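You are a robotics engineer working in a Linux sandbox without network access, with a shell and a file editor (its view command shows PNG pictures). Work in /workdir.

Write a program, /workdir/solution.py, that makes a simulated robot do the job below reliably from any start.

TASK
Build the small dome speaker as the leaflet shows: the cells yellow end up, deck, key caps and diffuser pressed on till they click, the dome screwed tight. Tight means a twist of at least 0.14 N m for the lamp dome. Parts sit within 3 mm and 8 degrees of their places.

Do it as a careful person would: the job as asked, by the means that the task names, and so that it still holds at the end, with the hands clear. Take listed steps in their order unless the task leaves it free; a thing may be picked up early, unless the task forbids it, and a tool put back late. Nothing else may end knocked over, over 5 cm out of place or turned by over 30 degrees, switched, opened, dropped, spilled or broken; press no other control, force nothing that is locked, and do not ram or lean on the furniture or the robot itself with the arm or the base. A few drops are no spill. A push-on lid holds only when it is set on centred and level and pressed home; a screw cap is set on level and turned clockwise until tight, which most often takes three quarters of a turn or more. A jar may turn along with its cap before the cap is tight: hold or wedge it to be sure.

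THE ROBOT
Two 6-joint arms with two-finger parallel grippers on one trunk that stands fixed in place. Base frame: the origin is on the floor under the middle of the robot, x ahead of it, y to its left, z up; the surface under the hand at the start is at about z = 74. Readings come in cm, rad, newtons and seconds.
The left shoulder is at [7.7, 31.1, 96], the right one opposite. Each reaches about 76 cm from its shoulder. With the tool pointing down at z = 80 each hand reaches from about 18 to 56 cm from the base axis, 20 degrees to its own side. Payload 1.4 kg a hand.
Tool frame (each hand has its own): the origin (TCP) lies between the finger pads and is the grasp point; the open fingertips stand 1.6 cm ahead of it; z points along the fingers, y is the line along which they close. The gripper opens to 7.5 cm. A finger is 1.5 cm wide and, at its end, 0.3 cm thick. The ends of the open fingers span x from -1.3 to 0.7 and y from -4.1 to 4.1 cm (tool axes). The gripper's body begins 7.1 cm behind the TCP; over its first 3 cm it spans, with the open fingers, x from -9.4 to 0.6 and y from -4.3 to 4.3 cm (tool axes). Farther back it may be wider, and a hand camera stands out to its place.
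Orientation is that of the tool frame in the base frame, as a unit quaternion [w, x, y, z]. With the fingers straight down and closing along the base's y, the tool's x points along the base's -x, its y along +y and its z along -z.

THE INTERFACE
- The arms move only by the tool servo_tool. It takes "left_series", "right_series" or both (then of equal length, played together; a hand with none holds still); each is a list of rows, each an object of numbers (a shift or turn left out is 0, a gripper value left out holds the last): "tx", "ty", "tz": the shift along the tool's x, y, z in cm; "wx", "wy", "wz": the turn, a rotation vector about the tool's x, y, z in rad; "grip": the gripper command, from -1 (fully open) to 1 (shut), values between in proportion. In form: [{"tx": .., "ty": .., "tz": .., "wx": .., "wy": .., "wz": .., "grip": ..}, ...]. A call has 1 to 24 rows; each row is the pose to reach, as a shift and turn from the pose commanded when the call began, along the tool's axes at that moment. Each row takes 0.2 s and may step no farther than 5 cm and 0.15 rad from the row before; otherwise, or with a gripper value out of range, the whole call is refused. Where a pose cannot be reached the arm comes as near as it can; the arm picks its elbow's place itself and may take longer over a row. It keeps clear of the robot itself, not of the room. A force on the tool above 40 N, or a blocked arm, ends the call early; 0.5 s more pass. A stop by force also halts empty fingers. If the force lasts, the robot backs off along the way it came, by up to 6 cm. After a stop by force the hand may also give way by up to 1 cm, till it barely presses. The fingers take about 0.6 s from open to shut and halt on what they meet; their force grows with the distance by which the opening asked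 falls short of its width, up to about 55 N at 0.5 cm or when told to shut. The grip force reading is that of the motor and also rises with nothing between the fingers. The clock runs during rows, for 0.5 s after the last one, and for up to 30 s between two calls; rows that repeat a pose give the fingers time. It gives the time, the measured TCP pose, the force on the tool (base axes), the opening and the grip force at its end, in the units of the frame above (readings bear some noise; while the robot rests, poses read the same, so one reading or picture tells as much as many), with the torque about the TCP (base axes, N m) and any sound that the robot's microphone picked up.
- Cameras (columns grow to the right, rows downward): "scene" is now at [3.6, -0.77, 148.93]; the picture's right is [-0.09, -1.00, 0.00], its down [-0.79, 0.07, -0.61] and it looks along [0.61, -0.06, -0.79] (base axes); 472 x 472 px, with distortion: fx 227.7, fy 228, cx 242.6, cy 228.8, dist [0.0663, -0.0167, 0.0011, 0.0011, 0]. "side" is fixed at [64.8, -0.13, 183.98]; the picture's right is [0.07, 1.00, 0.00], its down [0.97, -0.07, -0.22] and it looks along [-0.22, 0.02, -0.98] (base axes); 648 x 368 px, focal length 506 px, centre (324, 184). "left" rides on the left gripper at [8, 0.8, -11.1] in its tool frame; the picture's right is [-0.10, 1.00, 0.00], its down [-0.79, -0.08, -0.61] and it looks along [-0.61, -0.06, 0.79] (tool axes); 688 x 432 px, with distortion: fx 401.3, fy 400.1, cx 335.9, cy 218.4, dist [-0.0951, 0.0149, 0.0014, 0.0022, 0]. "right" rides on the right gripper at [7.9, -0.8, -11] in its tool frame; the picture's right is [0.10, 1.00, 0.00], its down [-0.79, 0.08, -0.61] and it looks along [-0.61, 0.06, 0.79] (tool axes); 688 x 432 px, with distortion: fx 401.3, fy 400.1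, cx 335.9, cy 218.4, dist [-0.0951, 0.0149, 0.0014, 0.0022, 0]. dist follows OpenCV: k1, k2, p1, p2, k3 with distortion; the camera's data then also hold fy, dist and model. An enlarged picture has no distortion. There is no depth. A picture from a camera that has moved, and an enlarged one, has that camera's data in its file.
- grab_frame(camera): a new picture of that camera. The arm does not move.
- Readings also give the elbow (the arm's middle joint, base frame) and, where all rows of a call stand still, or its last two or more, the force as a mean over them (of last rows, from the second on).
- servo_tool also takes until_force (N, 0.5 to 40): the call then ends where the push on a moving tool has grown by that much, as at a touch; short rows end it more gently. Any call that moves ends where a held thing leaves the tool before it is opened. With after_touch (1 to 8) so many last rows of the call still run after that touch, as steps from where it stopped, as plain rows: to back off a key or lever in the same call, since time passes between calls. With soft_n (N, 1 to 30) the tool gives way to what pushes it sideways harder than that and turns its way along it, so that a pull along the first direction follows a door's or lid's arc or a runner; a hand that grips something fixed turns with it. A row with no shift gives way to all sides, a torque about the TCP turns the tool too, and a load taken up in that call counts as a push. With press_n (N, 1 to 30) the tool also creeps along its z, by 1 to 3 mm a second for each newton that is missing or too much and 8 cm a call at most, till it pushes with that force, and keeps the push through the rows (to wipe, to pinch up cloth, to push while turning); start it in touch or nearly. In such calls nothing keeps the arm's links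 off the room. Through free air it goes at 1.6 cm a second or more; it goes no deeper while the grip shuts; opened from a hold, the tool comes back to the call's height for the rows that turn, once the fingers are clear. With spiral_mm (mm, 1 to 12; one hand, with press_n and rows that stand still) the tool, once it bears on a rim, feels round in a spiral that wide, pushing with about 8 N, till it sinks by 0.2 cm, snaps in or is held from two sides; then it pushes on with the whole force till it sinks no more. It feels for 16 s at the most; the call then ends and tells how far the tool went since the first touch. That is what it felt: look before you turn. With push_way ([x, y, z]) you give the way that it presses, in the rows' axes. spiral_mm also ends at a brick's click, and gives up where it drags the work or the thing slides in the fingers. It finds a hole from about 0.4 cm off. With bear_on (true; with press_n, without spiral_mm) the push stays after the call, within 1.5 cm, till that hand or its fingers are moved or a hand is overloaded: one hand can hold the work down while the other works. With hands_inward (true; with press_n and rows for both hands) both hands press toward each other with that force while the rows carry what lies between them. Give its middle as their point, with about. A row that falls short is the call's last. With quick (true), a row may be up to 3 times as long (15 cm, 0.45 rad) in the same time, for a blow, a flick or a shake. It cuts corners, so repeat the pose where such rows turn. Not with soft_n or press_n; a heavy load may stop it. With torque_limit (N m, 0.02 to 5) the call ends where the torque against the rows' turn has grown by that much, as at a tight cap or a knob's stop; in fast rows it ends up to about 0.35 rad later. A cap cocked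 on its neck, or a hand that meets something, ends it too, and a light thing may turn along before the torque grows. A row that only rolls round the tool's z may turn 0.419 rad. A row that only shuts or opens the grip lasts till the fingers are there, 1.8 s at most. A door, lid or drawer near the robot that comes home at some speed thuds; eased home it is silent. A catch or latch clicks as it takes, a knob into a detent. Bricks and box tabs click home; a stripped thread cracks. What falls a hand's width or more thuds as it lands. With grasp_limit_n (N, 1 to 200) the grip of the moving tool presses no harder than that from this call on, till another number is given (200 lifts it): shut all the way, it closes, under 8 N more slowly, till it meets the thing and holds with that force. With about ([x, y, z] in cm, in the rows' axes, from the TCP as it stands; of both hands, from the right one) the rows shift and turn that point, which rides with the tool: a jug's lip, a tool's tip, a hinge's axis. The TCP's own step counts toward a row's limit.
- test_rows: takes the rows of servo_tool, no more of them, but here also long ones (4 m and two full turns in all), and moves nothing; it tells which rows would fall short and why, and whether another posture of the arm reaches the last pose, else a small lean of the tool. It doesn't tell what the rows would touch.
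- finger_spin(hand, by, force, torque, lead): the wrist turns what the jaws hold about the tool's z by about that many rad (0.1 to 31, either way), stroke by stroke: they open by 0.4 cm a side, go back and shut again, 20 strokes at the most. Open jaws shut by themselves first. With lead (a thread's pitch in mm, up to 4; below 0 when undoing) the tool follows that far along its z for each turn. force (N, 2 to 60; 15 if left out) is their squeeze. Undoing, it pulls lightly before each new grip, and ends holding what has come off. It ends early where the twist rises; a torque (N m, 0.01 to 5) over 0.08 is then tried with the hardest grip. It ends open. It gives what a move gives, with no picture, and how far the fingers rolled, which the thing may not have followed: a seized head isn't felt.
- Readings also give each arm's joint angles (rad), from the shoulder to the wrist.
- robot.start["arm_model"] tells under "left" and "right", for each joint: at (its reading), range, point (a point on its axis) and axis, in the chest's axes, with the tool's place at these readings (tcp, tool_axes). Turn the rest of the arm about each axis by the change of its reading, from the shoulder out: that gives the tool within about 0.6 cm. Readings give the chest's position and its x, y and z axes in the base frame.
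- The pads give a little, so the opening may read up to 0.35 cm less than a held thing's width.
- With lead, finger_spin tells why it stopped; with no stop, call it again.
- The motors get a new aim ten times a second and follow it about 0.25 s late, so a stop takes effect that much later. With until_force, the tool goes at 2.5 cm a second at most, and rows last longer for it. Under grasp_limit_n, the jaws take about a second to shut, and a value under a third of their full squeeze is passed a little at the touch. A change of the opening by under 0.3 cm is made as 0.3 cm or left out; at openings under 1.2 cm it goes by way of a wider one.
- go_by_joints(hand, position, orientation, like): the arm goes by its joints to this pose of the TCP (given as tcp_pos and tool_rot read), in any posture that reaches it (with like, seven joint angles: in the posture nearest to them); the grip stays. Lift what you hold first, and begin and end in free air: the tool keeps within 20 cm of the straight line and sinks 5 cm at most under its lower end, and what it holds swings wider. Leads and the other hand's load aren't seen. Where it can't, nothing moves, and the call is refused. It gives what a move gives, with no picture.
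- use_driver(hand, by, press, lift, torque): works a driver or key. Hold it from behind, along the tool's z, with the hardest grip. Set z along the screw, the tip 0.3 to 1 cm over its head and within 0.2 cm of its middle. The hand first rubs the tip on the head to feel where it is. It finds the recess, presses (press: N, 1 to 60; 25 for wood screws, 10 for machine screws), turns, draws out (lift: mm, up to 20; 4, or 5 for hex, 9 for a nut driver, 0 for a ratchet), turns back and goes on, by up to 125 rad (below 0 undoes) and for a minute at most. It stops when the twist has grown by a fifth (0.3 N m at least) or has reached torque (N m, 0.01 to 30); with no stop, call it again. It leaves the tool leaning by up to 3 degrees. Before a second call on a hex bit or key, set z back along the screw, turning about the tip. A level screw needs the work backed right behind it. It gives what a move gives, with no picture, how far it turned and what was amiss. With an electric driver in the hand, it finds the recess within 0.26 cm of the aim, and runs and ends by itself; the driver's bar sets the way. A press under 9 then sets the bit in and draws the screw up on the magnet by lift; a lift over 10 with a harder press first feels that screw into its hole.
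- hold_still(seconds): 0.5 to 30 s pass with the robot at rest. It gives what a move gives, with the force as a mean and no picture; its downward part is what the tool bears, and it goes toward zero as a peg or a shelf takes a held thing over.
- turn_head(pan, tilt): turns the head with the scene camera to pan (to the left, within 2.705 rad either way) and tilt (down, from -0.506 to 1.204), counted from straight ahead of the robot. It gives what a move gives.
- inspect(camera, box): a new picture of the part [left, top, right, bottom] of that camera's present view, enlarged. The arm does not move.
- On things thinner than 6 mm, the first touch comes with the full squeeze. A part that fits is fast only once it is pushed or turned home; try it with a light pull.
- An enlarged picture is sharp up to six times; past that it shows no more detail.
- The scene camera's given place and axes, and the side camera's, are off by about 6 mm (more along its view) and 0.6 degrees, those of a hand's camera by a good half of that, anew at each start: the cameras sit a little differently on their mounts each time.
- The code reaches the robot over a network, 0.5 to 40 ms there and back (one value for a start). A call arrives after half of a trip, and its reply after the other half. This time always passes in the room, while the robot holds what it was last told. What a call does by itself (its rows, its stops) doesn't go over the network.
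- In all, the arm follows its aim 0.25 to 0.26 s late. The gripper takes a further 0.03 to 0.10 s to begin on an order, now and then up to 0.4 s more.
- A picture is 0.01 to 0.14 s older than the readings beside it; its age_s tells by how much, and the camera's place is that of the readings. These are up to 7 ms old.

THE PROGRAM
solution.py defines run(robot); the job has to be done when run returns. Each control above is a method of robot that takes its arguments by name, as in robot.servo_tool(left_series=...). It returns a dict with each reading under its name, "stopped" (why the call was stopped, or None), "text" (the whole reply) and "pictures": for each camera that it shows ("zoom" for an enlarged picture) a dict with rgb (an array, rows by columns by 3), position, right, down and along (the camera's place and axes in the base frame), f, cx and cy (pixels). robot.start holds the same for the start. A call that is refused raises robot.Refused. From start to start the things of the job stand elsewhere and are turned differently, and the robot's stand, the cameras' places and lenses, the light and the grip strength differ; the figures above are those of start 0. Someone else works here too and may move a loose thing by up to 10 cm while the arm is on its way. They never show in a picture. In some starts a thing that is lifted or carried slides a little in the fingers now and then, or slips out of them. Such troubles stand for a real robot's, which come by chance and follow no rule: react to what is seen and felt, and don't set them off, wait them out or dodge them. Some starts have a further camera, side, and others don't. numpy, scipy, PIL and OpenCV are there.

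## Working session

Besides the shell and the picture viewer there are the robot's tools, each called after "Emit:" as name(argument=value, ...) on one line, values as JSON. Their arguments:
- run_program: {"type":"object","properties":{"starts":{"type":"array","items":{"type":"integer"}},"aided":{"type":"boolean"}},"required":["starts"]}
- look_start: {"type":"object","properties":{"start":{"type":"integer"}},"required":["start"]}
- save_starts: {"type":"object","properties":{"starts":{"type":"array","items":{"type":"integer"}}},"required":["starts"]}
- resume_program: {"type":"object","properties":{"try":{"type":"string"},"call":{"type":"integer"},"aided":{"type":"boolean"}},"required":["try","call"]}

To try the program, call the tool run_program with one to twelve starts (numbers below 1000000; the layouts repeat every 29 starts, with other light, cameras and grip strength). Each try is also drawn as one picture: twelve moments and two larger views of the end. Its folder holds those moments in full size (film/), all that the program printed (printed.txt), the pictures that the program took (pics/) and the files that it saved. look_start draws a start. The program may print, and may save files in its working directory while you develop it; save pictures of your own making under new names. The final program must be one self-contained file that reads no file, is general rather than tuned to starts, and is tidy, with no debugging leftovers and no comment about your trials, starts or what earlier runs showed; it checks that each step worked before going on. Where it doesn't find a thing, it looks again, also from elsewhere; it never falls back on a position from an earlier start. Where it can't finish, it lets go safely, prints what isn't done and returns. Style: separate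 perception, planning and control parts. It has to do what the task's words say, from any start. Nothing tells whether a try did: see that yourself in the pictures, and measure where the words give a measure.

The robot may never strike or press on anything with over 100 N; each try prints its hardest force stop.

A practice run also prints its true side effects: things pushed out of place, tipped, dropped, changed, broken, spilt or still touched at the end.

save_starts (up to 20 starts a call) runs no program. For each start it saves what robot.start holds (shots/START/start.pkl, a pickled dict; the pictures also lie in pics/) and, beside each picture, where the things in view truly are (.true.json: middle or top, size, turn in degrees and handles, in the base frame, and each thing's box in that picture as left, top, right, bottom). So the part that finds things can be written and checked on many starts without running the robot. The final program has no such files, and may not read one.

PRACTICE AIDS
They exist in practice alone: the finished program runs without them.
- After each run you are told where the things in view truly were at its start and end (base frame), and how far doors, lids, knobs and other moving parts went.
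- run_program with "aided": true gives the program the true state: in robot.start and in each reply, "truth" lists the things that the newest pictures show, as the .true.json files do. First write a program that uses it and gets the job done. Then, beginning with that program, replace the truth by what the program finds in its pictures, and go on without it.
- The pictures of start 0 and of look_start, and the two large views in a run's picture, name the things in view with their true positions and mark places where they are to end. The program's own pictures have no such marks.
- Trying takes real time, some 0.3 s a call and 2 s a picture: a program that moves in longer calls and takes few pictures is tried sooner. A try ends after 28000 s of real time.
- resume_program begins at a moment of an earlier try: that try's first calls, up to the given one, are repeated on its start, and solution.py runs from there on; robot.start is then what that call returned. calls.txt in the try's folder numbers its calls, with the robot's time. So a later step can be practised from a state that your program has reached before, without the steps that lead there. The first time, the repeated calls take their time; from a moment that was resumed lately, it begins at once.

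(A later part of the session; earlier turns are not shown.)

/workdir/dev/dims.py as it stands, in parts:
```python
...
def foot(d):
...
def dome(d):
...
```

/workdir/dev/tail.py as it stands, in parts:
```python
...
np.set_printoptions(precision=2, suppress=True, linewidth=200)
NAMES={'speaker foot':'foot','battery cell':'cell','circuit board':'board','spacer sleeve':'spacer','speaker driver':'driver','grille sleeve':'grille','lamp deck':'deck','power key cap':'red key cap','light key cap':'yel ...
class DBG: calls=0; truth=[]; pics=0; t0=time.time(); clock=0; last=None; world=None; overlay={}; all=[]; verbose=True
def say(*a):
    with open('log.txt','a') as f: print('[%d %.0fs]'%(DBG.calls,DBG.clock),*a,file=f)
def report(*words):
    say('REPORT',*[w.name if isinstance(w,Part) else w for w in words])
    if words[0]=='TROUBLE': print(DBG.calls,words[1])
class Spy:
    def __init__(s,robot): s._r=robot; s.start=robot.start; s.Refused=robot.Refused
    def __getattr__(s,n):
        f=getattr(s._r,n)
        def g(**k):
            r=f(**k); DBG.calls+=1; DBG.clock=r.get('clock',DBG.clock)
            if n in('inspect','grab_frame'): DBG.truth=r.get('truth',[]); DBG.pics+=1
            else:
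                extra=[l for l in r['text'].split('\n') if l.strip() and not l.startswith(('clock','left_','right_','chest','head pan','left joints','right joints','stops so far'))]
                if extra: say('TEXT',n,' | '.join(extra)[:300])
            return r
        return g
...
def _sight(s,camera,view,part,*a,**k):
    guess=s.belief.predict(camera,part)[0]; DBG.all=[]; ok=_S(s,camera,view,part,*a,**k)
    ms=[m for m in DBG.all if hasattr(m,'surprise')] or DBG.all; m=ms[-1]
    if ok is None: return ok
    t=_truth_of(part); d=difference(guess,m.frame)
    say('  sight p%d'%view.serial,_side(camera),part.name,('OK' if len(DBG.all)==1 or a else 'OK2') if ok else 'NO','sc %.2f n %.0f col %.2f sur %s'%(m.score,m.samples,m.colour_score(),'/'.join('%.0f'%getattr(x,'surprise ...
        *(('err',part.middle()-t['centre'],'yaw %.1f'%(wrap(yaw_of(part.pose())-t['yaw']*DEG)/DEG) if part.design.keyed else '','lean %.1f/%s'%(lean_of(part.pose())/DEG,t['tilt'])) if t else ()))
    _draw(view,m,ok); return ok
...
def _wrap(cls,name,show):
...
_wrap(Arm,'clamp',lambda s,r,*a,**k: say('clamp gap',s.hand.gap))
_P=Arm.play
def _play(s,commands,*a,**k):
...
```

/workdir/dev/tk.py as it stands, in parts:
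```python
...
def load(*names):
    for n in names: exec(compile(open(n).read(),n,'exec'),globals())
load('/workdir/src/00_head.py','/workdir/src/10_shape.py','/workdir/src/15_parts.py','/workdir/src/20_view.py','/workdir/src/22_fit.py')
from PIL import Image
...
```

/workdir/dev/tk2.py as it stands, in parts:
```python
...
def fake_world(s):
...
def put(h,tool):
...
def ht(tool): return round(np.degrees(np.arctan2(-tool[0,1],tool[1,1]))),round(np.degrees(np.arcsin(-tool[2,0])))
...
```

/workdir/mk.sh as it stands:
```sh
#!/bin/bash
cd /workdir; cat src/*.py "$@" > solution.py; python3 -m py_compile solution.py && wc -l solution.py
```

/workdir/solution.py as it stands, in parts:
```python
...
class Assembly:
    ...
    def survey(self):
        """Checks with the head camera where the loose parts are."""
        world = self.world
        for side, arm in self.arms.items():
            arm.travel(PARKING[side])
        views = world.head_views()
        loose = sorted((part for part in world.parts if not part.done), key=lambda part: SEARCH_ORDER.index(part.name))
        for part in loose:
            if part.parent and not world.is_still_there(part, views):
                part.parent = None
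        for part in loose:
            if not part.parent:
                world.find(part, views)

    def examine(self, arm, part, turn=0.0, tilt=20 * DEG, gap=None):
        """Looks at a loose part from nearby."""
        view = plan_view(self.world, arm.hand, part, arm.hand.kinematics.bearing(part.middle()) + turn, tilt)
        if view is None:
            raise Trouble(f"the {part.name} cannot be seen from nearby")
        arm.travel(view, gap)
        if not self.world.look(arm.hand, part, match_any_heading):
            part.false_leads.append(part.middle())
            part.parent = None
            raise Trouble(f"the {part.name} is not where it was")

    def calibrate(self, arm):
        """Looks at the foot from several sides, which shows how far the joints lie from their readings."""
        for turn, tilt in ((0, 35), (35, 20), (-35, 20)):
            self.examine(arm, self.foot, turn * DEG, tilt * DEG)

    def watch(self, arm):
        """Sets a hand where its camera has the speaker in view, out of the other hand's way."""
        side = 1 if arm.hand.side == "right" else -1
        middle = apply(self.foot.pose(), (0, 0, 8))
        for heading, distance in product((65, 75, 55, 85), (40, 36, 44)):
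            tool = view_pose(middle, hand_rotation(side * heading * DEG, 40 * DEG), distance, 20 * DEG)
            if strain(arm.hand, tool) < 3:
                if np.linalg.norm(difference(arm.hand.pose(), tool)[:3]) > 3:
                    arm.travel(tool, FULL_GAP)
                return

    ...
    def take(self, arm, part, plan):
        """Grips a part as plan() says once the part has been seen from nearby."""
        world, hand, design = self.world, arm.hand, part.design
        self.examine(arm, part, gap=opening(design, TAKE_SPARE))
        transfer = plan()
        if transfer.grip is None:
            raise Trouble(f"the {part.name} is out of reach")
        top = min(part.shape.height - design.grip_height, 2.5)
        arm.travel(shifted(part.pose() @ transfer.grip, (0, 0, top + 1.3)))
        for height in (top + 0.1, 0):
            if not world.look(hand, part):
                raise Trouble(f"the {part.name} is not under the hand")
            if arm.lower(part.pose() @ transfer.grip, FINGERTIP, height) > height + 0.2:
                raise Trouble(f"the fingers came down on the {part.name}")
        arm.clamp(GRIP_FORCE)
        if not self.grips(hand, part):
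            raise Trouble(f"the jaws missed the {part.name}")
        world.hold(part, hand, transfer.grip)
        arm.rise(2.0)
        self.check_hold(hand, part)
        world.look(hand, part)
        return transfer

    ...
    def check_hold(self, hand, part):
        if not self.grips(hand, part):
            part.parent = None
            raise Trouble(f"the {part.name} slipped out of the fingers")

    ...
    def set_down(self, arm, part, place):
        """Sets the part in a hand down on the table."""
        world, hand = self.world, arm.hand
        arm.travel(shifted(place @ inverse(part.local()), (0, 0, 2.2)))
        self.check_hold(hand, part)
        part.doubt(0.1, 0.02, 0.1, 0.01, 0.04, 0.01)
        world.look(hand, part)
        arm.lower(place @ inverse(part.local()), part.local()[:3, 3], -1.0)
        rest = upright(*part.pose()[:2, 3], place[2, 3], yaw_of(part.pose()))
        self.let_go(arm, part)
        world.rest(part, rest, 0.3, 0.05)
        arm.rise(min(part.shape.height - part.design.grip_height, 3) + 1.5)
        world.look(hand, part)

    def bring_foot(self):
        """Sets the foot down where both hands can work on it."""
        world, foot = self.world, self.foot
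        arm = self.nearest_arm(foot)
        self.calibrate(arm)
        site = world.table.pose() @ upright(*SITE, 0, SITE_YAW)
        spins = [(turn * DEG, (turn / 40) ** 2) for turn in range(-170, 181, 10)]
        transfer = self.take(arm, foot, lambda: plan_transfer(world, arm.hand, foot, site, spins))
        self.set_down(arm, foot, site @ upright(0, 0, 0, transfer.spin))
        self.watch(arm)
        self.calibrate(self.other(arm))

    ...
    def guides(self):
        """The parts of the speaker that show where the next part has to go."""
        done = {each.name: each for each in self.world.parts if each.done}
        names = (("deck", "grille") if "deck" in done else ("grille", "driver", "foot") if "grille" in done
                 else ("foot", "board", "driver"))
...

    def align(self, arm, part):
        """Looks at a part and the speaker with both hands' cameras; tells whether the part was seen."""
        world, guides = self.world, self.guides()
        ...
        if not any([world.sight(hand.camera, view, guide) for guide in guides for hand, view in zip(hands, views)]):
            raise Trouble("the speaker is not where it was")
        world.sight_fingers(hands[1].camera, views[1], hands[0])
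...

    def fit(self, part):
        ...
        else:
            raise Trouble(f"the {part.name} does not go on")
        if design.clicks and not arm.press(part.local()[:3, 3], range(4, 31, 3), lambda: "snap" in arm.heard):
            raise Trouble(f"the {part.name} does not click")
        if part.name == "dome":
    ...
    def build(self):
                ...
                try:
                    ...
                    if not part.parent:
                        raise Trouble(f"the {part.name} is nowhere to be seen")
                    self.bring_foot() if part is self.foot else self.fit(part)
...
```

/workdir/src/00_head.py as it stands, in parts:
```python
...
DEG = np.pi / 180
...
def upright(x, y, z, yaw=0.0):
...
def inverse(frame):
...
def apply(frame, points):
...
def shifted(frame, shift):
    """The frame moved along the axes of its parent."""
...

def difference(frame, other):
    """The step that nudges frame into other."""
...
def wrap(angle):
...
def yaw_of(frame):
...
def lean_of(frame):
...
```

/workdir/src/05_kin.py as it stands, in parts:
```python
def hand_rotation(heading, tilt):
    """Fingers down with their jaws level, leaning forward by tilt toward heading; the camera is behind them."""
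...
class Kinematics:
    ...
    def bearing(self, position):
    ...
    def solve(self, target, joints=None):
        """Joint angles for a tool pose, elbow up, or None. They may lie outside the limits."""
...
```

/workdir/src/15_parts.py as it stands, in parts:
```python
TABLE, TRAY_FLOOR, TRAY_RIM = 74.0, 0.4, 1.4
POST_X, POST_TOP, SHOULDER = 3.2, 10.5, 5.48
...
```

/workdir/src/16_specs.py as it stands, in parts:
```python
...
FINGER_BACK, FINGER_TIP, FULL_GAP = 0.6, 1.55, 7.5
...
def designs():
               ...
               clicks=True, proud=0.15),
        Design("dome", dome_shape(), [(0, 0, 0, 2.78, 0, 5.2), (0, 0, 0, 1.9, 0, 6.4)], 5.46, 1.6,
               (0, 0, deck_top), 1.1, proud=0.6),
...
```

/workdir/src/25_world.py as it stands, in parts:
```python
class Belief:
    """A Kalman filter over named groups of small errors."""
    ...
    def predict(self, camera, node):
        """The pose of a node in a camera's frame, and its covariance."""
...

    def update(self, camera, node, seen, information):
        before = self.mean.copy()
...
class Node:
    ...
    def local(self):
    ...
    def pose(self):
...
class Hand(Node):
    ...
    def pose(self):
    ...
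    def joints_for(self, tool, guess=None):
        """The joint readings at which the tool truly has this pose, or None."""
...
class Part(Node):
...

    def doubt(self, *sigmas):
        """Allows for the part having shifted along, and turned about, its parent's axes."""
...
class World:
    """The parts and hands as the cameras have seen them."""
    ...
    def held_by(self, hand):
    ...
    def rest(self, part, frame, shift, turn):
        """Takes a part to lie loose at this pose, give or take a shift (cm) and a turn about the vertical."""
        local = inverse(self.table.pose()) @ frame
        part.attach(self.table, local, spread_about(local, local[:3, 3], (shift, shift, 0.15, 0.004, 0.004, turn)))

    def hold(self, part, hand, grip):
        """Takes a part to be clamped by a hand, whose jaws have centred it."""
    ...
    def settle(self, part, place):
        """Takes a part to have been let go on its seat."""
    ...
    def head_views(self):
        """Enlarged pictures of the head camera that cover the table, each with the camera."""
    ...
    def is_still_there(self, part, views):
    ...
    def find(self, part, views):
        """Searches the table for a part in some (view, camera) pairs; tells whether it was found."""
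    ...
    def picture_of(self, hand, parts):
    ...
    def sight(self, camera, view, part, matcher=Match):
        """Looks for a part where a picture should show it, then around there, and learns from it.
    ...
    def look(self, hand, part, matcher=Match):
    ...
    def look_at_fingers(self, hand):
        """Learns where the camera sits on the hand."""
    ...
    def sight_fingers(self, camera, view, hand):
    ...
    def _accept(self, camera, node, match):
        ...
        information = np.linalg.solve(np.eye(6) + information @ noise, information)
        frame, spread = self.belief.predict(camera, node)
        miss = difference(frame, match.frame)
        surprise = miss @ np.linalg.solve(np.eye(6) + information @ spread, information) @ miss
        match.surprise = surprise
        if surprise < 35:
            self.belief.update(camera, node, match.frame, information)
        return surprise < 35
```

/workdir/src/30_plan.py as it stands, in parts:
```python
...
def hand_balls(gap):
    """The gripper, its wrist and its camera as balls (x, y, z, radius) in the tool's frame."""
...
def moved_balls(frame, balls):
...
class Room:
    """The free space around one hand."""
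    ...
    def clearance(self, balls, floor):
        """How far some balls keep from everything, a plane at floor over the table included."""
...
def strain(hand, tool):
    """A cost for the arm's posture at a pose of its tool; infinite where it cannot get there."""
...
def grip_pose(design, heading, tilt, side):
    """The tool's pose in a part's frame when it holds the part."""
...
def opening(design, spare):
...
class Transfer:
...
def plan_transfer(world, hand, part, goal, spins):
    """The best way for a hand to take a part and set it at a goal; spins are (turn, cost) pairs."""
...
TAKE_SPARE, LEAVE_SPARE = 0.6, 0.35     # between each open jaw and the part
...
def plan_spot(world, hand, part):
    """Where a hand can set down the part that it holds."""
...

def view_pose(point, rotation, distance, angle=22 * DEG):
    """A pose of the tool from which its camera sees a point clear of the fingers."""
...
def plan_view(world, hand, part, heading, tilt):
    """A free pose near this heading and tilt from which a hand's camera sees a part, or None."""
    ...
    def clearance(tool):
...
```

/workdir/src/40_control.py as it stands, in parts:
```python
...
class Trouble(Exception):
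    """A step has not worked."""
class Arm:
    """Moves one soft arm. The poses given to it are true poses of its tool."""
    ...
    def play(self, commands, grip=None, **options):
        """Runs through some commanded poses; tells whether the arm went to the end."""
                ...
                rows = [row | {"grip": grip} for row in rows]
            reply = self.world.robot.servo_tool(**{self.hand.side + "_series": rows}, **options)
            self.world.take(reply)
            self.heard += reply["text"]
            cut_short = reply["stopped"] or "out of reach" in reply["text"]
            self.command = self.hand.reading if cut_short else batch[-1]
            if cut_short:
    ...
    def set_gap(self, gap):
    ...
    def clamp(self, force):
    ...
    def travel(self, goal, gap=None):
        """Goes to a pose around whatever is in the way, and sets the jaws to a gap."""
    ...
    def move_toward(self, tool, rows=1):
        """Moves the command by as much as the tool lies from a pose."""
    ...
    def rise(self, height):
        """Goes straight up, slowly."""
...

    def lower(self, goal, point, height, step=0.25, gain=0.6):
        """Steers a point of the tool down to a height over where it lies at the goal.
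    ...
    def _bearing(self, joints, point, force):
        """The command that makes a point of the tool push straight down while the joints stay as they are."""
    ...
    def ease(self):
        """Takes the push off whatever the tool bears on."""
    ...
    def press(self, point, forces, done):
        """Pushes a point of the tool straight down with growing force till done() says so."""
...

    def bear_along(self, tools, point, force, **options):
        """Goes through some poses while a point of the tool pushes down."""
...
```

View /workdir/runs/011_start0/film.png

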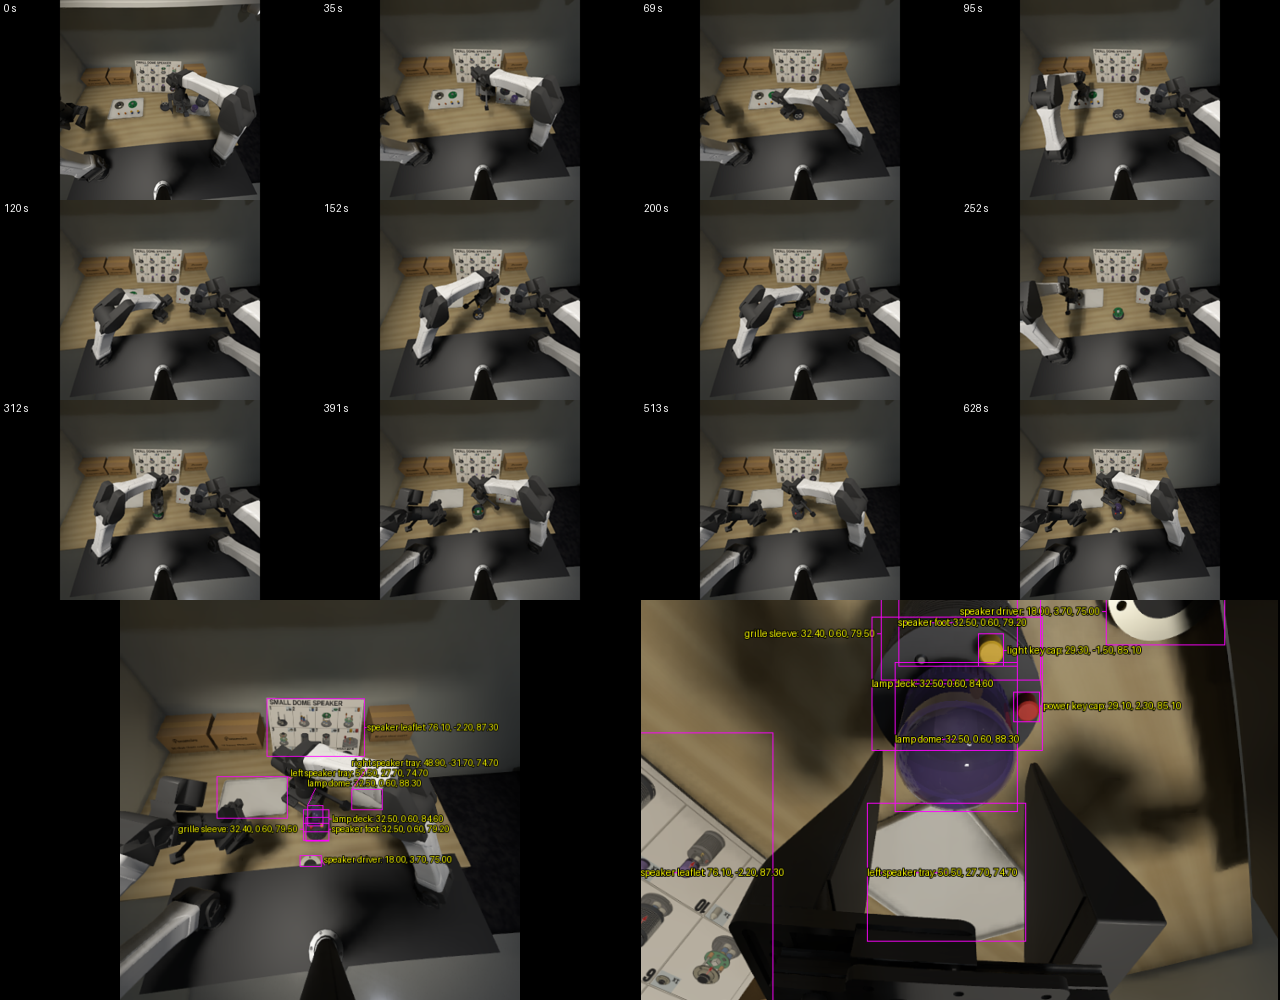

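```bash
cd /workdir; tail -16 runs/012_start2/steps.txt | cut -c1-200; ls runs/012_start2 runs/012_start2/film; python3 dev/mont.py -c 2 -o /tmp/m.png runs/012_start2/ov_0064_23.jpg runs/012_start2/ov_0066_24.jpg runs/012_start2/ov_0068_25.jpg runs/012_start2/film/$(ls runs/012_start2/film | tail -1)
```

```text
56 l 7 read [23.4   2.07 94.01] lag [-0.1   0.09 -0.1 ] [0.06 0.1  0.07] F [-2.2  3.6 -2.4] T [-0.05  0.   -0.04] gap 7.49
58 l 15 read [31.63  8.97 94.56] lag [-0.   -0.06 -0.04] [-0.32  0.12  0.17] F [ 1.4 -2.7  0.5] T [ 0.02 -0.03  0.06] gap 7.49
60 l 8 read [23.82 19.02 98.86] lag [ 0.26 -0.02  0.16] [-0.66  0.06  0.18] F [ 1.8 -0.6  2.9] T [ 0.04 -0.06  0.  ] gap 7.49
61 r 1 read [ 23.14 -19.36  99.41] lag [-0.04  0.    0.19] [ 0.12 -0.37 -0.1 ] F [0.2 1.4 1.1] T [-0.03  0.02 -0.02] gap 1.51
63 r 18 read [ 46.58 -49.11  92.12] lag [ 0.16  0.24 -0.06] [-0.54 -0.28 -0.58] F [-6.2  3.1 -1.6] T [ 0.   -0.05  0.01] gap 1.51
65 r 5 read [ 54.16 -49.    86.3 ] lag [-0.08 -0.11  0.18] [-0.14 -0.28  0.38] F [-9.4  3.5 -1.2] T [ 0.03 -0.04 -0.03] gap 1.51
67 r 1 read [ 54.21 -46.96  85.07] lag [-0.16 -0.08 -0.63] [-0.46  0.74 -0.07] F [ 5.4 -1.6  0.5] T [0.02 0.02 0.01] gap 1.51
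69 r 2 read [ 54.45 -46.43  84.95] lag [-0.01 -0.35 -0.06] [-0.22  0.31  0.06] F [-2.2  0.6  1.6] T [0.07 0.02 0.02] gap 1.48
70 r 1 read [ 54.6  -45.96  84.91] lag [ 0.18 -0.39  0.15] [-0.02 -0.26  0.25] F [-0.4  0.2  0.5] T [0.   0.02 0.05] gap 1.48
71 r 1 read [ 54.5  -45.79  84.86] lag [ 0.21 -0.44  0.35] [ 0.01 -0.5   0.39] F [-5.1  0.6 -0.5] T [-0.05 -0.04 -0.06] gap 1.48
72 r 1 read [ 54.42 -45.6   84.55] lag [ 0.21 -0.38  0.29] [ 0.01 -0.43  0.34] F [-5.6  1.3  0.5] T [-0.05  0.   -0.03] gap 1.48
73 r 1 read [ 54.48 -45.59  84.4 ] lag [ 0.29 -0.38  0.63] [ 0.13 -0.64  0.37] F [ 0.7 -1.   1.9] T [ 0.03  0.04 -0.03] gap 1.48
74 r 1 read [ 54.35 -45.54  84.03] lag [ 0.22 -0.34  0.51] [ 0.12 -0.66  0.42] F [ 0.6 -1.2  0.9] T [0.02 0.04 0.02] gap 1.48
75 r 1 read [ 54.28 -45.55  83.64] lag [ 0.13 -0.31  0.41] [ 0.17 -0.39  0.2 ] F [-3.6  0.1 -1. ] T [-0.02  0.01 -0.02] gap 1.48
76 r 1 read [ 54.31 -45.57  83.28] lag [ 0.1 -0.3  0.3] [ 0.26 -0.04  0.19] F [-2.4  1.6 -0.5] T [-0.02 -0.03 -0.03] gap 1.48
77 r 1 read [ 54.24 -45.54  83.01] lag [ 0.03 -0.27  0.03] [ 0.15 -0.02  0.2 ] F [ 0.5 -1.3  0.7] T [ 0.02  0.03 -0.01] gap 0.0
runs/012_start2:
calls.txt
film
film.png
log.txt
ov_0001_1.jpg
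ov_0002_2.jpg
ov_0015_11.jpg
ov_0017_12.jpg
ov_0019_13.jpg
ov_0022_14.jpg
ov_0024_15.jpg
ov_0030_16.jpg
ov_0039_17.jpg
ov_0042_18.jpg
ov_0050_19.jpg
ov_0055_20.jpg
ov_0057_21.jpg
ov_0059_22.jpg
ov_0064_23.jpg
ov_0066_24.jpg
ov_0068_25.jpg
pics
printed.txt
solution.py
steps.txt

runs/012_start2/film:
00_0s.png
01_6s.png
02_24s.png
03_32s.png
04_41s.png
05_53s.png
06_58s.png
07_73s.png
08_82s.png
09_90s.png
10_100s.png
11_104s.png
```

View /tmp/m.png

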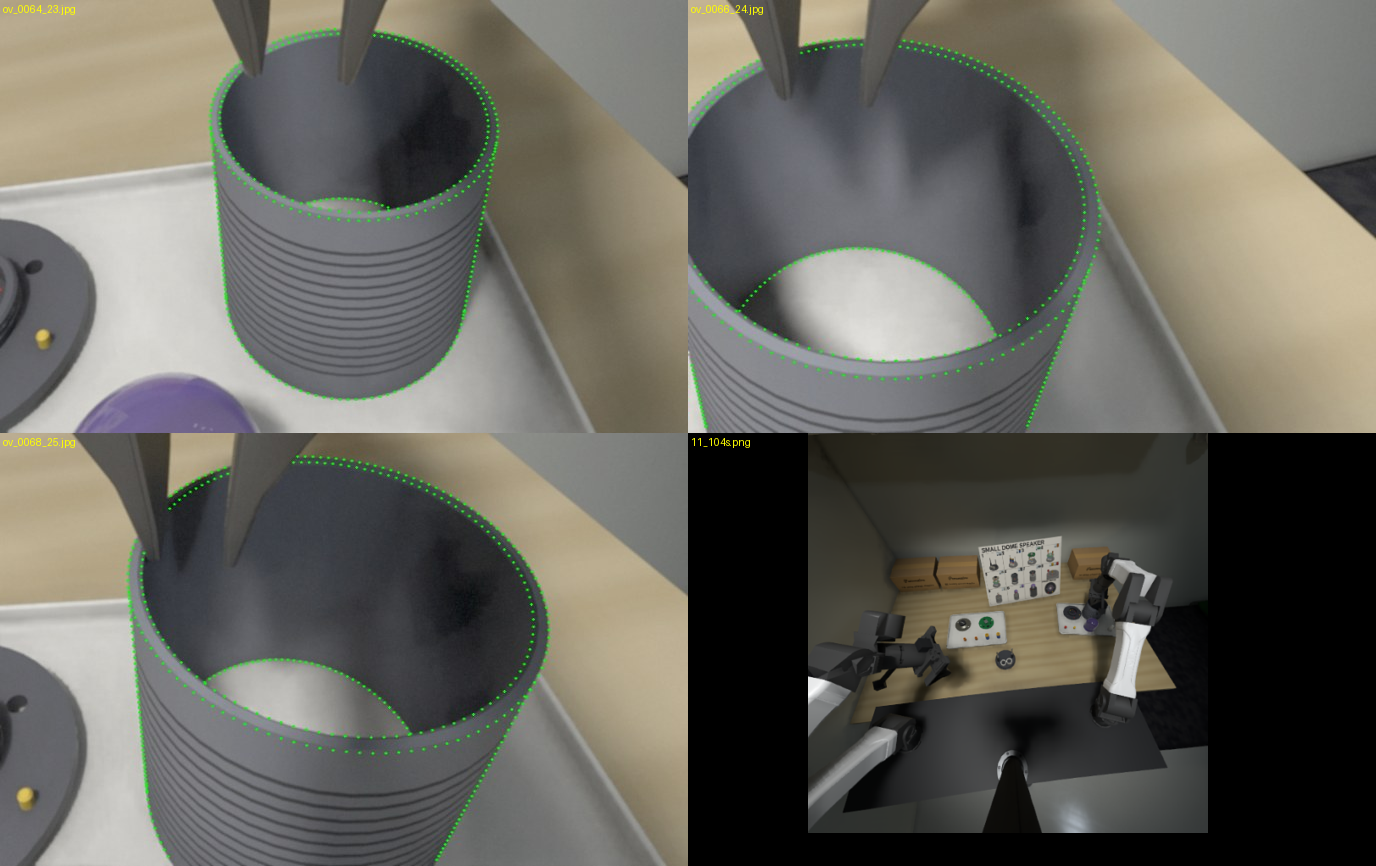

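```bash
cd /workdir; grep -H "clamp gap" runs/01[12]*/log.txt | awk '{print $1,$NF}' | tr '\n' ' ' | sed 's/runs\///g; s/\/log.txt//g'; echo; cat runs/012_start2/calls.txt | tail -3 | cut -c1-600; python3 dev/mont.py -c 2 -o /tmp/m.png runs/012_start2/film.png
```

```text
012_start0:[36 0.5 012_start0:[75 0.32 012_start0:[116 4.82 012_start0:[166 5.49 012_start0:[209 5.46 012_start0:[248 5.43 012_start1:[34 0.5 012_start1:[77 0.33 012_start1:[118 4.78 012_start1:[167 5.5 012_start1:[214 5.5 012_start1:[250 5.45 012_start1:[287 5.42 012_start2:[37 0.5 012_start2:[77 0.0 
75 101.9 s servo_tool
76 102.7 s servo_tool
77 103.6 s servo_tool
```

View /workdir/runs/012_start2/film.png

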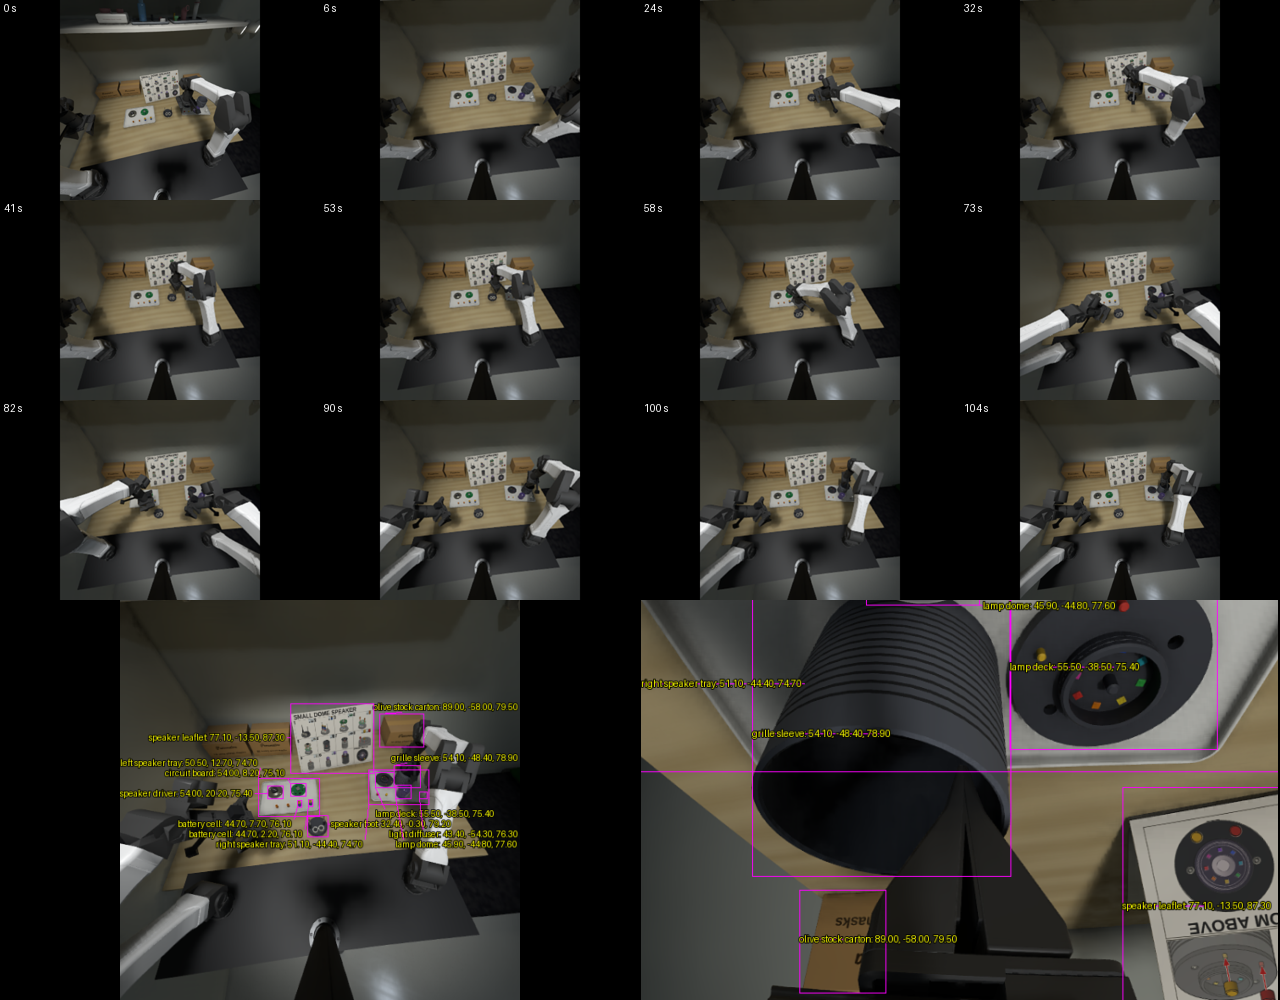

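```bash
cd /workdir; cat dev/plan1.py; nproc; python3 - <<'E'
import json,glob,collections
c=collections.Counter()
for f in glob.glob('/workdir/shots/*/pics/*scene*.true.json'):
    for t in json.load(open(f))['things']: c[(t['name'],t.get('tilt'))]+=1
print(c)
E
```

```text
from tk2 import *
for s in map(int,sys.argv[1:]):
    W=fake_world(s)
    for side,h in W.hands.items():
        t0=time.time(); r=plan_route(W,h,PARKING[side],7.5); print(s,side,'park',r is not None,'%.1fs'%(time.time()-t0)); put(h,PARKING[side])
    foot=W.foot; h=min(W.hands.values(),key=lambda h:np.hypot(*(foot.middle()[:2]-h.kinematics.base)))
    goal=upright(*SITE,TABLE,SITE_YAW); t0=time.time()
    tr=plan_transfer(W,h,foot,goal,[(t*DEG,(t/40)**2) for t in range(-170,181,10)])
    print('foot',foot.middle(),round(yaw_of(foot.pose())/DEG),h.side,'%.1f'%tr.cost,tr.grip is not None and (ht(foot.pose()@tr.grip),ht(goal@upright(0,0,0,tr.spin)@tr.grip),round(tr.spin/DEG)),'%.1fs'%(time.time()-t0))
    W.rest(foot,goal@upright(0,0,0,tr.spin),.1,.01)
    for p in W.parts[1:]:
        if p.parent:
            h=min(W.hands.values(),key=lambda h:np.hypot(*(p.middle()[:2]-h.kinematics.base))); t0=time.time()
            v=plan_view(W,h,p,h.kinematics.bearing(p.middle()),20*DEG)
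            spins=[(0.,0.)] if p.design.keyed else [(t*DEG,0.) for t in range(0,360,10)]
            tr=plan_transfer(W,h,p,W.seat(p),spins)
            print('  ',p.name,p.middle()[:2],h.side,'view',v is not None and ht(v),'%.1f'%tr.cost,tr.grip is not None and (ht(p.pose()@tr.grip),ht(W.seat(p)@upright(0,0,0,tr.spin)@tr.grip)),'%.1fs'%(time.time()-t0))
        W.settle(p,W.seat(p))
2
Counter({('battery cell', 0): 40, ('spacer sleeve', 0): 34, ('speaker foot', 0): 20, ('circuit board', 0): 20, ('speaker driver', 0): 20, ('grille sleeve', 0): 20, ('lamp deck', 0): 20, ('light diffuser', 0): 20, ('lamp dome', 0): 20, ('right speaker tray', 0): 20, ('left speaker tray', 0): 20, ('light key cap', 0): 16, ('power key cap', 0): 14, ('speaker leaflet', 0): 1})
```

```bash
cd /workdir; cp -r src /tmp/src_012; python3 - <<'E'
import re
def sub(path, old, new, count=1):
    s=open(path).read(); assert old in s, (path, old); open(path,'w').write(s.replace(old,new,count))

# ---- helpers
sub('src/00_head.py','''def difference(frame, other):''','''def turned_about(frame, point, angle):
    """The frame turned counterclockwise about the vertical through a point."""
    return upright(*point, angle) @ shifted(frame, -point)


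def difference(frame, other):''')
sub('src/16_specs.py','5.46, 1.6,','5.46, 2.1,')

# ---- belief
sub('src/25_world.py','''    def update(self, camera, node, seen, information):''','''    def surprise(self, camera, node, seen, information):
        """The squared miss of a pose that was seen, in standard deviations."""
        frame, spread = self.predict(camera, node)
        miss = difference(frame, seen)
        return miss @ np.linalg.solve(np.eye(6) + information @ spread, information) @ miss

    def update(self, camera, node, seen, information):''')
sub('src/25_world.py','''        frame, spread = self.belief.predict(camera, node)
        miss = difference(frame, match.frame)
        surprise = miss @ np.linalg.solve(np.eye(6) + information @ spread, information) @ miss
        match.surprise = surprise
        if surprise < 35:
            self.belief.update(camera, node, match.frame, information)
        return surprise < 35''','''        if self.belief.surprise(camera, node, match.frame, information) > 35:
            return False
        self.belief.update(camera, node, match.frame, information)
        return True''')
sub('src/25_world.py','''        """Takes a part to lie loose at this pose, give or take a shift (cm) and a turn about the vertical."""
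''','''        """Takes a part to lie loose at this pose, give or take a shift (cm) and a turn about the vertical."""
        if isinstance(part.parent, Part) and part.done:
            part, frame = self.foot, frame @ inverse(part.local())
''')
sub('src/25_world.py','''    def doubt(self, *sigmas):''','''    def is_seated(self, proud=0.0):
        """Whether the part is in its place on the foot, or at most proud over it."""
        miss = self.local()[:3, 3] - self.design.seat
        return (isinstance(self.parent, Part) and np.hypot(*miss[:2]) < 0.25 and -0.35 < miss[2] < proud + 0.25
                and lean_of(self.local()) < 5 * DEG)

    def doubt(self, *sigmas):''')

# ---- planning
sub('src/30_plan.py','''def view_pose(''','''def plan_stroke(world, hand, part):
    """The upright grip from which a hand can turn a part farthest clockwise, and that angle."""
    room, balls, step = Room(world, hand, {part: None}), hand_balls(opening(part.design, TAKE_SPARE)), 5 * DEG
    best, free = (None, 0.0), 0
    for heading in np.arange(-360, 360) [::5] * DEG:
        grip = grip_pose(part.design, heading, 0.0, 1)
        tool = part.pose() @ grip
        is_free = strain(hand, tool) < 2.2 and room.clearance(moved_balls(tool, balls), 0.0) > 0.3
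        free = free + 1 if is_free else 0
        if (free - 1) * step > best[1]:
            best = grip, (free - 1) * step
    return best


def view_pose(''')
sub('src/30_plan.py','np.arange(-360, 360) [::5] * DEG','np.arange(-2 * np.pi, 2 * np.pi, step)')

# ---- control
sub('src/40_control.py','''            reply = self.world.robot.servo_tool(**{self.hand.side + "_series": rows}, **options)
''','''            try:
                reply = self.world.robot.servo_tool(**{self.hand.side + "_series": rows}, **options)
            except self.world.robot.Refused as refusal:
                raise Trouble(f"a move was refused: {refusal}") from refusal
''')
sub('src/40_control.py','''    def lower(self''','''    def steer(self, goal, point):
        """Brings a point of the tool right over where it lies at the goal, without going down."""
        for _ in range(5):
            miss = apply(goal, point) - apply(self.hand.pose(), point)
            if np.hypot(*miss[:2]) < 0.15 and np.linalg.norm(difference(self.hand.pose(), goal)[3:]) < 1.5 * DEG:
                break
            self.move_toward(shifted(goal, (0, 0, -miss[2])), 1 + int(np.hypot(*miss[:2])))

    def lower(self''')
s=open('src/40_control.py').read()
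s=s[:s.index('    def bear_along')]+'''    def twist(self, axis, sweep, push, torque):
        """Turns the tool clockwise about the vertical through a point, pushing down, till it meets a torque.

        Returns the torque that it met at the end.
        """
        tool = self.hand.pose()
        point = apply(inverse(tool), axis)

        def go_through(*angles):
            joints = [self.hand.joints_for(turned_about(tool, axis, -each), self.hand.joints) for each in angles]
            return all(each is not None for each in joints) and self.play([self._bearing(each, point, push)
                                                                           for each in joints])

        angle, felt, moving = 0.0, [0.0] * 3, go_through(0, 0, 0)
        while moving and angle < sweep and np.mean(felt) < torque:
            step = min(float(np.clip(0.7 * (torque - felt[-1]), 0.03, 0.2)), 0.03 + angle)
            moving = go_through(angle + step / 2, angle + step)
            angle, felt = angle + step, felt[1:] + [self.hand.torque[2]]
        self.ease()
        return float(np.mean(felt))
'''
open('src/40_control.py','w').write(s)
E
cat > src/50_build.py <<'E'


# ======================================================================
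# The assembly
# ======================================================================

PARKING = {"left": pose((25, 45, 98), hand_rotation(0.6, 0)), "right": pose((24, -48, 98), hand_rotation(-0.7, 0))}
SITE, SITE_YAW = np.array([32.0, 0.0]), -80 * DEG     # where both hands reach the speaker well
SEARCH_ORDER = ("board", "foot", "grille", "driver", "deck", "dome", "cell", "spacer", "red key cap",
                "yellow key cap", "diffuser")
GRIP_FORCE = 200
FINGERTIP = np.array([0, 0, FINGER_TIP])
TIGHT, TIGHT_ENOUGH = 0.30, 0.22      # N m as read: 0.14 and room for the friction of the thread and the wrist
ATTEMPTS, STROKES = 6, 9


class Assembly:
    def __init__(self, robot):
        self.world = World(robot)
        self.arms = {side: Arm(self.world, side) for side in PARKING}
        self.foot = self.world.foot

    def other(self, arm):
        return next(each for each in self.arms.values() if each is not arm)

    def nearest_arm(self, part):
        return min(self.arms.values(), key=lambda arm: np.hypot(*(part.middle()[:2] - arm.hand.kinematics.base)))

    # ---- finding things

    def park(self):
        for side, arm in self.arms.items():
            arm.travel(PARKING[side])

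    def survey(self):
        """Checks with the head camera where the loose parts are."""
        world = self.world
        self.park()
        views = world.head_views()
        loose = sorted((part for part in world.parts if not part.done), key=lambda part: SEARCH_ORDER.index(part.name))
        for part in loose:
            if part.parent and not world.is_still_there(part, views):
                part.parent = None
        for part in loose:
            if not part.parent:
                world.find(part, views)

    def examine(self, arm, part, turn=0.0, tilt=20 * DEG, gap=None):
        """Looks at a loose part from nearby."""
        view = plan_view(self.world, arm.hand, part, arm.hand.kinematics.bearing(part.middle()) + turn, tilt)
        if view is None:
            raise Trouble(f"the {part.name} cannot be seen from nearby")
        arm.travel(view, gap)
        if not self.world.look(arm.hand, part, match_any_heading):
            part.false_leads.append(part.middle())
            part.parent = None
            raise Trouble(f"the {part.name} is not where it was")

    def calibrate(self, arm):
        """Looks at the foot from several sides, which shows how far the joints lie from their readings."""
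        for turn, tilt in ((0, 35), (35, 20), (-35, 20)):
            self.examine(arm, self.foot, turn * DEG, tilt * DEG)

    def watch(self, arm):
        """Sets a hand where its camera has the speaker in view, out of the other hand's way."""
        side = 1 if arm.hand.side == "right" else -1
        middle = apply(self.foot.pose(), (0, 0, 8))
        for heading, distance in product((65, 75, 55, 85), (40, 36, 44)):
            tool = view_pose(middle, hand_rotation(side * heading * DEG, 40 * DEG), distance, 20 * DEG)
            if strain(arm.hand, tool) < 3:
                if np.linalg.norm(difference(arm.hand.pose(), tool)[:3]) > 3:
                    arm.travel(tool, FULL_GAP)
                return

    # ---- taking and setting down

    def grasp(self, arm, part, grip):
        """Brings the open jaws down around a part, looking on the way, and shuts them."""
        world, hand, expected = self.world, arm.hand, part.middle()
        if grip is None:
            raise Trouble(f"the {part.name} is out of reach")
        top = part.shape.height - part.design.grip_height
        arm.travel(shifted(part.pose() @ grip, (0, 0, top + 1.3)), opening(part.design, TAKE_SPARE))
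        for height in (top + 0.1, 0):
            if not world.look(hand, part) or np.linalg.norm(part.middle() - expected) > 1.2:
                raise Trouble(f"the {part.name} is not under the hand")
            arm.steer(part.pose() @ grip, FINGERTIP)
            if arm.lower(part.pose() @ grip, FINGERTIP, height) > height + 0.2:
                raise Trouble(f"the fingers came down on the {part.name}")
        arm.clamp(GRIP_FORCE)
        if not self.grips(hand, part):
            raise Trouble(f"the jaws missed the {part.name}")

    def take(self, arm, part, plan):
        """Picks a part up as plan() says once the part has been seen from nearby."""
        self.examine(arm, part, gap=opening(part.design, TAKE_SPARE))
        transfer = plan()
        self.grasp(arm, part, transfer.grip)
        self.world.hold(part, arm.hand, transfer.grip)
        arm.rise(2.0)
        self.check_hold(arm.hand, part)
        self.world.look(arm.hand, part)
        return transfer

    @staticmethod
    def grips(hand, part):
        return max(part.design.width - 0.45, 0.15) < hand.gap < part.design.width + 0.35

    def check_hold(self, hand, part):
        if not self.grips(hand, part):
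            part.parent = None
            raise Trouble(f"the {part.name} slipped out of the fingers")

    def let_go(self, arm, part):
        arm.ease()
        arm.set_gap(opening(part.design, LEAVE_SPARE))

    def set_down(self, arm, part, place):
        """Sets the part in a hand down on the table."""
        world, hand = self.world, arm.hand
        if place is None:
            raise Trouble(f"there is no room for the {part.name}")
        arm.travel(shifted(place @ inverse(part.local()), (0, 0, 2.2)))
        self.check_hold(hand, part)
        part.doubt(0.1, 0.02, 0.1, 0.01, 0.04, 0.01)
        world.look(hand, part)
        arm.lower(place @ inverse(part.local()), part.local()[:3, 3], -1.0)
        rest = upright(*part.pose()[:2, 3], place[2, 3], yaw_of(part.pose()))
        self.let_go(arm, part)
        world.rest(part, rest, 0.3, 0.05)
        arm.rise(min(part.shape.height - part.design.grip_height, 3) + 1.5)
        world.look(hand, part)

    def bring_foot(self, foot):
        """Sets the foot down where both hands can work on it."""
        world = self.world
        arm = self.nearest_arm(foot)
        self.calibrate(arm)
        site = world.table.pose() @ upright(*SITE, 0, SITE_YAW)
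        spins = [(turn * DEG, (turn / 40) ** 2) for turn in range(-170, 181, 10)]
        transfer = self.take(arm, foot, lambda: plan_transfer(world, arm.hand, foot, site, spins))
        self.set_down(arm, foot, site @ upright(0, 0, 0, transfer.spin))
        self.watch(arm)
        self.calibrate(self.other(arm))

    # ---- fitting

    def guides(self):
        """The parts of the speaker that show where the next part has to go."""
        done = {each.name: each for each in self.world.parts if each.done}
        names = (("deck", "grille") if "deck" in done else ("grille", "driver", "foot") if "grille" in done
                 else ("foot", "board", "driver"))
        return [done[name] for name in names if name in done]

    def align(self, arm, part):
        """Looks at a part and the speaker with both hands' cameras; tells whether the part was seen."""
        world, guides = self.world, self.guides()
        hands = arm.hand, self.other(arm).hand
        views = [world.picture_of(hand, [part, guides[0]]) for hand in hands]
        if not any([world.sight(hand.camera, view, guide) for guide in guides for hand, view in zip(hands, views)]):
            raise Trouble("the speaker is not where it was")
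        world.sight_fingers(hands[1].camera, views[1], hands[0])
        return any([world.sight(hand.camera, view, part) for hand, view in zip(hands, views)])

    def insert(self, arm, part, planned):
        """Brings the part in a hand down on its seat, with the tool about as planned."""
        world, hand, design = self.world, arm.hand, part.design

        def goal():
            seat = world.seat(part)
            if not design.keyed:
                seat = seat @ upright(0, 0, 0, yaw_of(inverse(seat) @ planned @ part.local()))
            return seat @ inverse(part.local())

        over_posts = max(design.entry, POST_TOP - design.seat[2])
        stages = [over_posts + 0.5] * (over_posts > design.entry) + [design.entry + 0.5, design.entry - 0.35]
        arm.travel(shifted(goal(), (0, 0, over_posts + 1.8)))
        self.check_hold(hand, part)
        for _ in range(4):
            part.doubt(0.1, 0.02, 0.1, 0.01, 0.04, 0.01)
            for height in stages:
                self.align(arm, part)
                arm.steer(goal(), part.local()[:3, 3])
                left = arm.lower(goal(), part.local()[:3, 3], height)
                self.check_hold(hand, part)
                if left > height + 0.15:
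                    break
            else:
                left = arm.lower(goal(), part.local()[:3, 3], -0.6, gain=0.3)
                if left < design.proud + 0.2:
                    return
            arm.ease()
            arm.rise(max(design.entry - left, 0) + 1.0)
            stages = [left + 0.5] * (left > design.entry + 0.5) + stages[-2:]
            self.foot.doubt(0.1, 0.1, 0, 0, 0, 0.02)
        raise Trouble(f"the {part.name} does not go on")

    def fit(self, part):
        world, design = self.world, part.design
        arm = self.nearest_arm(part)
        self.watch(self.other(arm))
        spins = [(0.0, 0.0)] if design.keyed else [(turn * DEG, 0.0) for turn in range(0, 360, 10)]
        transfer = self.take(arm, part, lambda: plan_transfer(world, arm.hand, part, world.seat(part), spins))
        arm.heard = ""
        self.insert(arm, part, world.seat(part) @ upright(0, 0, 0, transfer.spin) @ transfer.grip)
        if design.clicks and not arm.press(part.local()[:3, 3], range(4, 31, 3), lambda: "snap" in arm.heard):
            raise Trouble(f"the {part.name} does not click")
        place = part.pose()
        self.let_go(arm, part)
        world.settle(part, place)
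        arm.rise(design.entry + 2.5)
        seen = self.align(arm, part)
        if not design.clicks and not (seen and part.is_seated(design.proud)):
            raise Trouble(f"the {part.name} does not sit in its place")
        part.doubt(0, 0, 0, 0, 0, 0)

    def tighten(self, dome):
        """Screws the dome down stroke by stroke. Pushing on it keeps the speaker from turning along."""
        world = self.world
        arm, deck = self.nearest_arm(dome), self.guides()[0]
        self.watch(self.other(arm))
        push, most_push = 20, 26
        for _ in range(STROKES):
            grip, sweep = plan_stroke(world, arm.hand, dome)
            self.grasp(arm, dome, grip)
            heading = yaw_of(deck.pose())
            twist = arm.twist(dome.middle(), sweep, push, TIGHT)
            arm.set_gap(FULL_GAP)
            arm.rise(dome.shape.height - dome.design.grip_height + 1.5)
            self.foot.doubt(0.3, 0.3, 0, 0, 0, 0.1)
            dome.doubt(0, 0, 0.2, 0, 0, 0)
            world.look(self.other(arm).hand, deck, match_any_heading)
            if not self.align(arm, dome):
                raise Trouble("the dome is not on the deck")
            turned_along = abs(wrap(yaw_of(deck.pose()) - heading)) > 20 * DEG
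            if dome.is_seated() and twist >= (TIGHT_ENOUGH if turned_along and push == most_push else TIGHT):
                return
            if turned_along:
                push = most_push
        raise Trouble("the dome does not get tight")

    # ---- the whole job

    def free_hands(self):
        world = self.world
        for arm in self.arms.values():
            part = world.held_by(arm.hand)
            arm.ease()
            if part and self.grips(arm.hand, part):
                self.set_down(arm, part, plan_spot(world, arm.hand, part))
            elif part:
                part.parent = None
            if arm.hand.gripping:
                arm.set_gap(arm.hand.gap + 1.0)

    def attempt(self, step, part):
        """Tries a step till it works, looking anew after each failure. Returns the last trouble, or None."""
        last = None
        for _ in range(ATTEMPTS):
            try:
                if last or not part.parent:
                    self.free_hands()
                    self.survey()
                if not part.parent:
                    raise Trouble(f"the {part.name} is nowhere to be seen")
                step(part)
                part.done = True
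                return None
            except Trouble as trouble:
                last = trouble
        return last

    def withdraw(self):
        """Leaves the hands empty and clear of everything."""
        for action in (self.free_hands, self.free_hands, self.park):
            try:
                action()
            except Trouble as trouble:
                print(f"While withdrawing, {trouble}.")

    def build(self):
        for arm in self.arms.values():
            self.world.look_at_fingers(arm.hand)
        foot, *parts = self.world.parts
        steps = [("set the foot in reach", self.bring_foot, foot)]
        steps += [(f"fit the {part.name}", self.fit, part) for part in parts]
        steps += [("screw the dome tight", self.tighten, parts[-1])]
        while steps and not (trouble := self.attempt(*steps[0][1:])):
            steps.pop(0)
        self.withdraw()
        if steps:
            print(f"Stopped because {trouble}. Not done: {', '.join(name for name, _, _ in steps)}.")
        else:
            print("The speaker is built.")


def run(robot):
    Assembly(robot).build()
E
python3 - <<'E'
p='/workdir/src/50_build.py'; s=open(p).read(); s=s.replace("        part.doubt(0, 0, 0, 0, 0, 0)\n",""); open(p,'w').write(s)
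p='/workdir/dev/tail.py'; s=open(p).read()
a=s.index('def report('); b=s.index('class Spy')
s=s[:a]+'''def _ti(s,*a):
    Exception.__init__(s,*a); say('TROUBLE',*a); print(DBG.calls,*a)
Trouble.__init__=_ti
_SU=Belief.surprise
def _su(s,*a):
    r=_SU(s,*a)
    for m in DBG.all[::-1]+[DBG.last]:
        if m.frame is a[2]: m.surprise=r; break
    return r
Belief.surprise=_su
'''+s[b:]
s=s.replace("_P=Arm.play","""_wrap(Arm,'twist',lambda s,r,axis,sweep,push,*a: say('twist %.2f sweep %.0f push'%(r,sweep/DEG),push))
def _step(name):
    f=getattr(Assembly,name)
    def g(s,part):
        say('STEP',name,part.name); f(s,part)
        say('DONE',part.name,difference(pose(part.design.seat),part.local()),[(t['name'],t['centre'],t['yaw']) for t in DBG.truth if NAMES.get(t['name']) in (part.name,'foot','deck')])
    setattr(Assembly,name,g)
for n in ('bring_foot','fit','tighten'): _step(n)
_P=Arm.play""")
s=s.replace("'OK' if len(DBG.all)==1 or a else 'OK2'","'OK2' if len(DBG.all)==2 else 'OK'")
open(p,'w').write(s)
E
./mk.sh dev/tail.py; cd dev; cat > t1.py <<'E'
from tk2 import *
W=fake_world(0)
for side,h in W.hands.items(): put(h,PARKING[side])
W.rest(W.foot,upright(*SITE,TABLE,SITE_YAW),.1,.01)
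for p in W.parts[1:]: W.settle(p,W.seat(p)); p.done=True
for h in W.hands.values():
    t0=time.time(); g,sw=plan_stroke(W,h,W.parts[-1]); tool=W.parts[-1].pose()@g; print(h.side,ht(tool),sw/DEG,h.joints_for(tool),h.joints_for(turned_about(tool,W.parts[-1].middle(),-sw)),h.kinematics.limits[5],time.time()-t0)
E
python3 t1.py
```

```text
1999 solution.py
left (70, 0) 239.99999999999997 [0.75 0.46 1.65 1.03 1.57 1.98] [ 0.95  0.45  1.66  1.03  1.57 -2.01] [-2.06  2.06] 0.2330644130706787
right (170, 0) 239.99999999999997 [ 0.95  0.45  1.66  1.03  1.57 -2.01] [0.76 0.46 1.65 1.03 1.57 1.98] [-2.06  2.06] 0.23134231567382812
```

```bash
cd /workdir; sed -i 's/strain(hand, tool) < 2.2 and/strain(hand, tool) < 1.2 and/' src/30_plan.py; sed -i 's/0.03, 0.2)), 0.03 + angle)/0.03, 0.2)), 0.03 + angle, 0.01 + sweep - angle)/' src/40_control.py; ./mk.sh dev/tail.py; cd dev; python3 t1.py
```

```text
1999 solution.py
left (65, 0) 225.0 [0.75 0.47 1.63 1.04 1.57 1.89] [ 0.96  0.48  1.62  1.04  1.57 -1.83] [-2.06  2.06] 0.22469162940979004
right (160, 0) 225.0 [ 0.96  0.48  1.62  1.04  1.57 -1.83] [0.75 0.47 1.63 1.04 1.57 1.89] [-2.06  2.06] 0.22257685661315918
```

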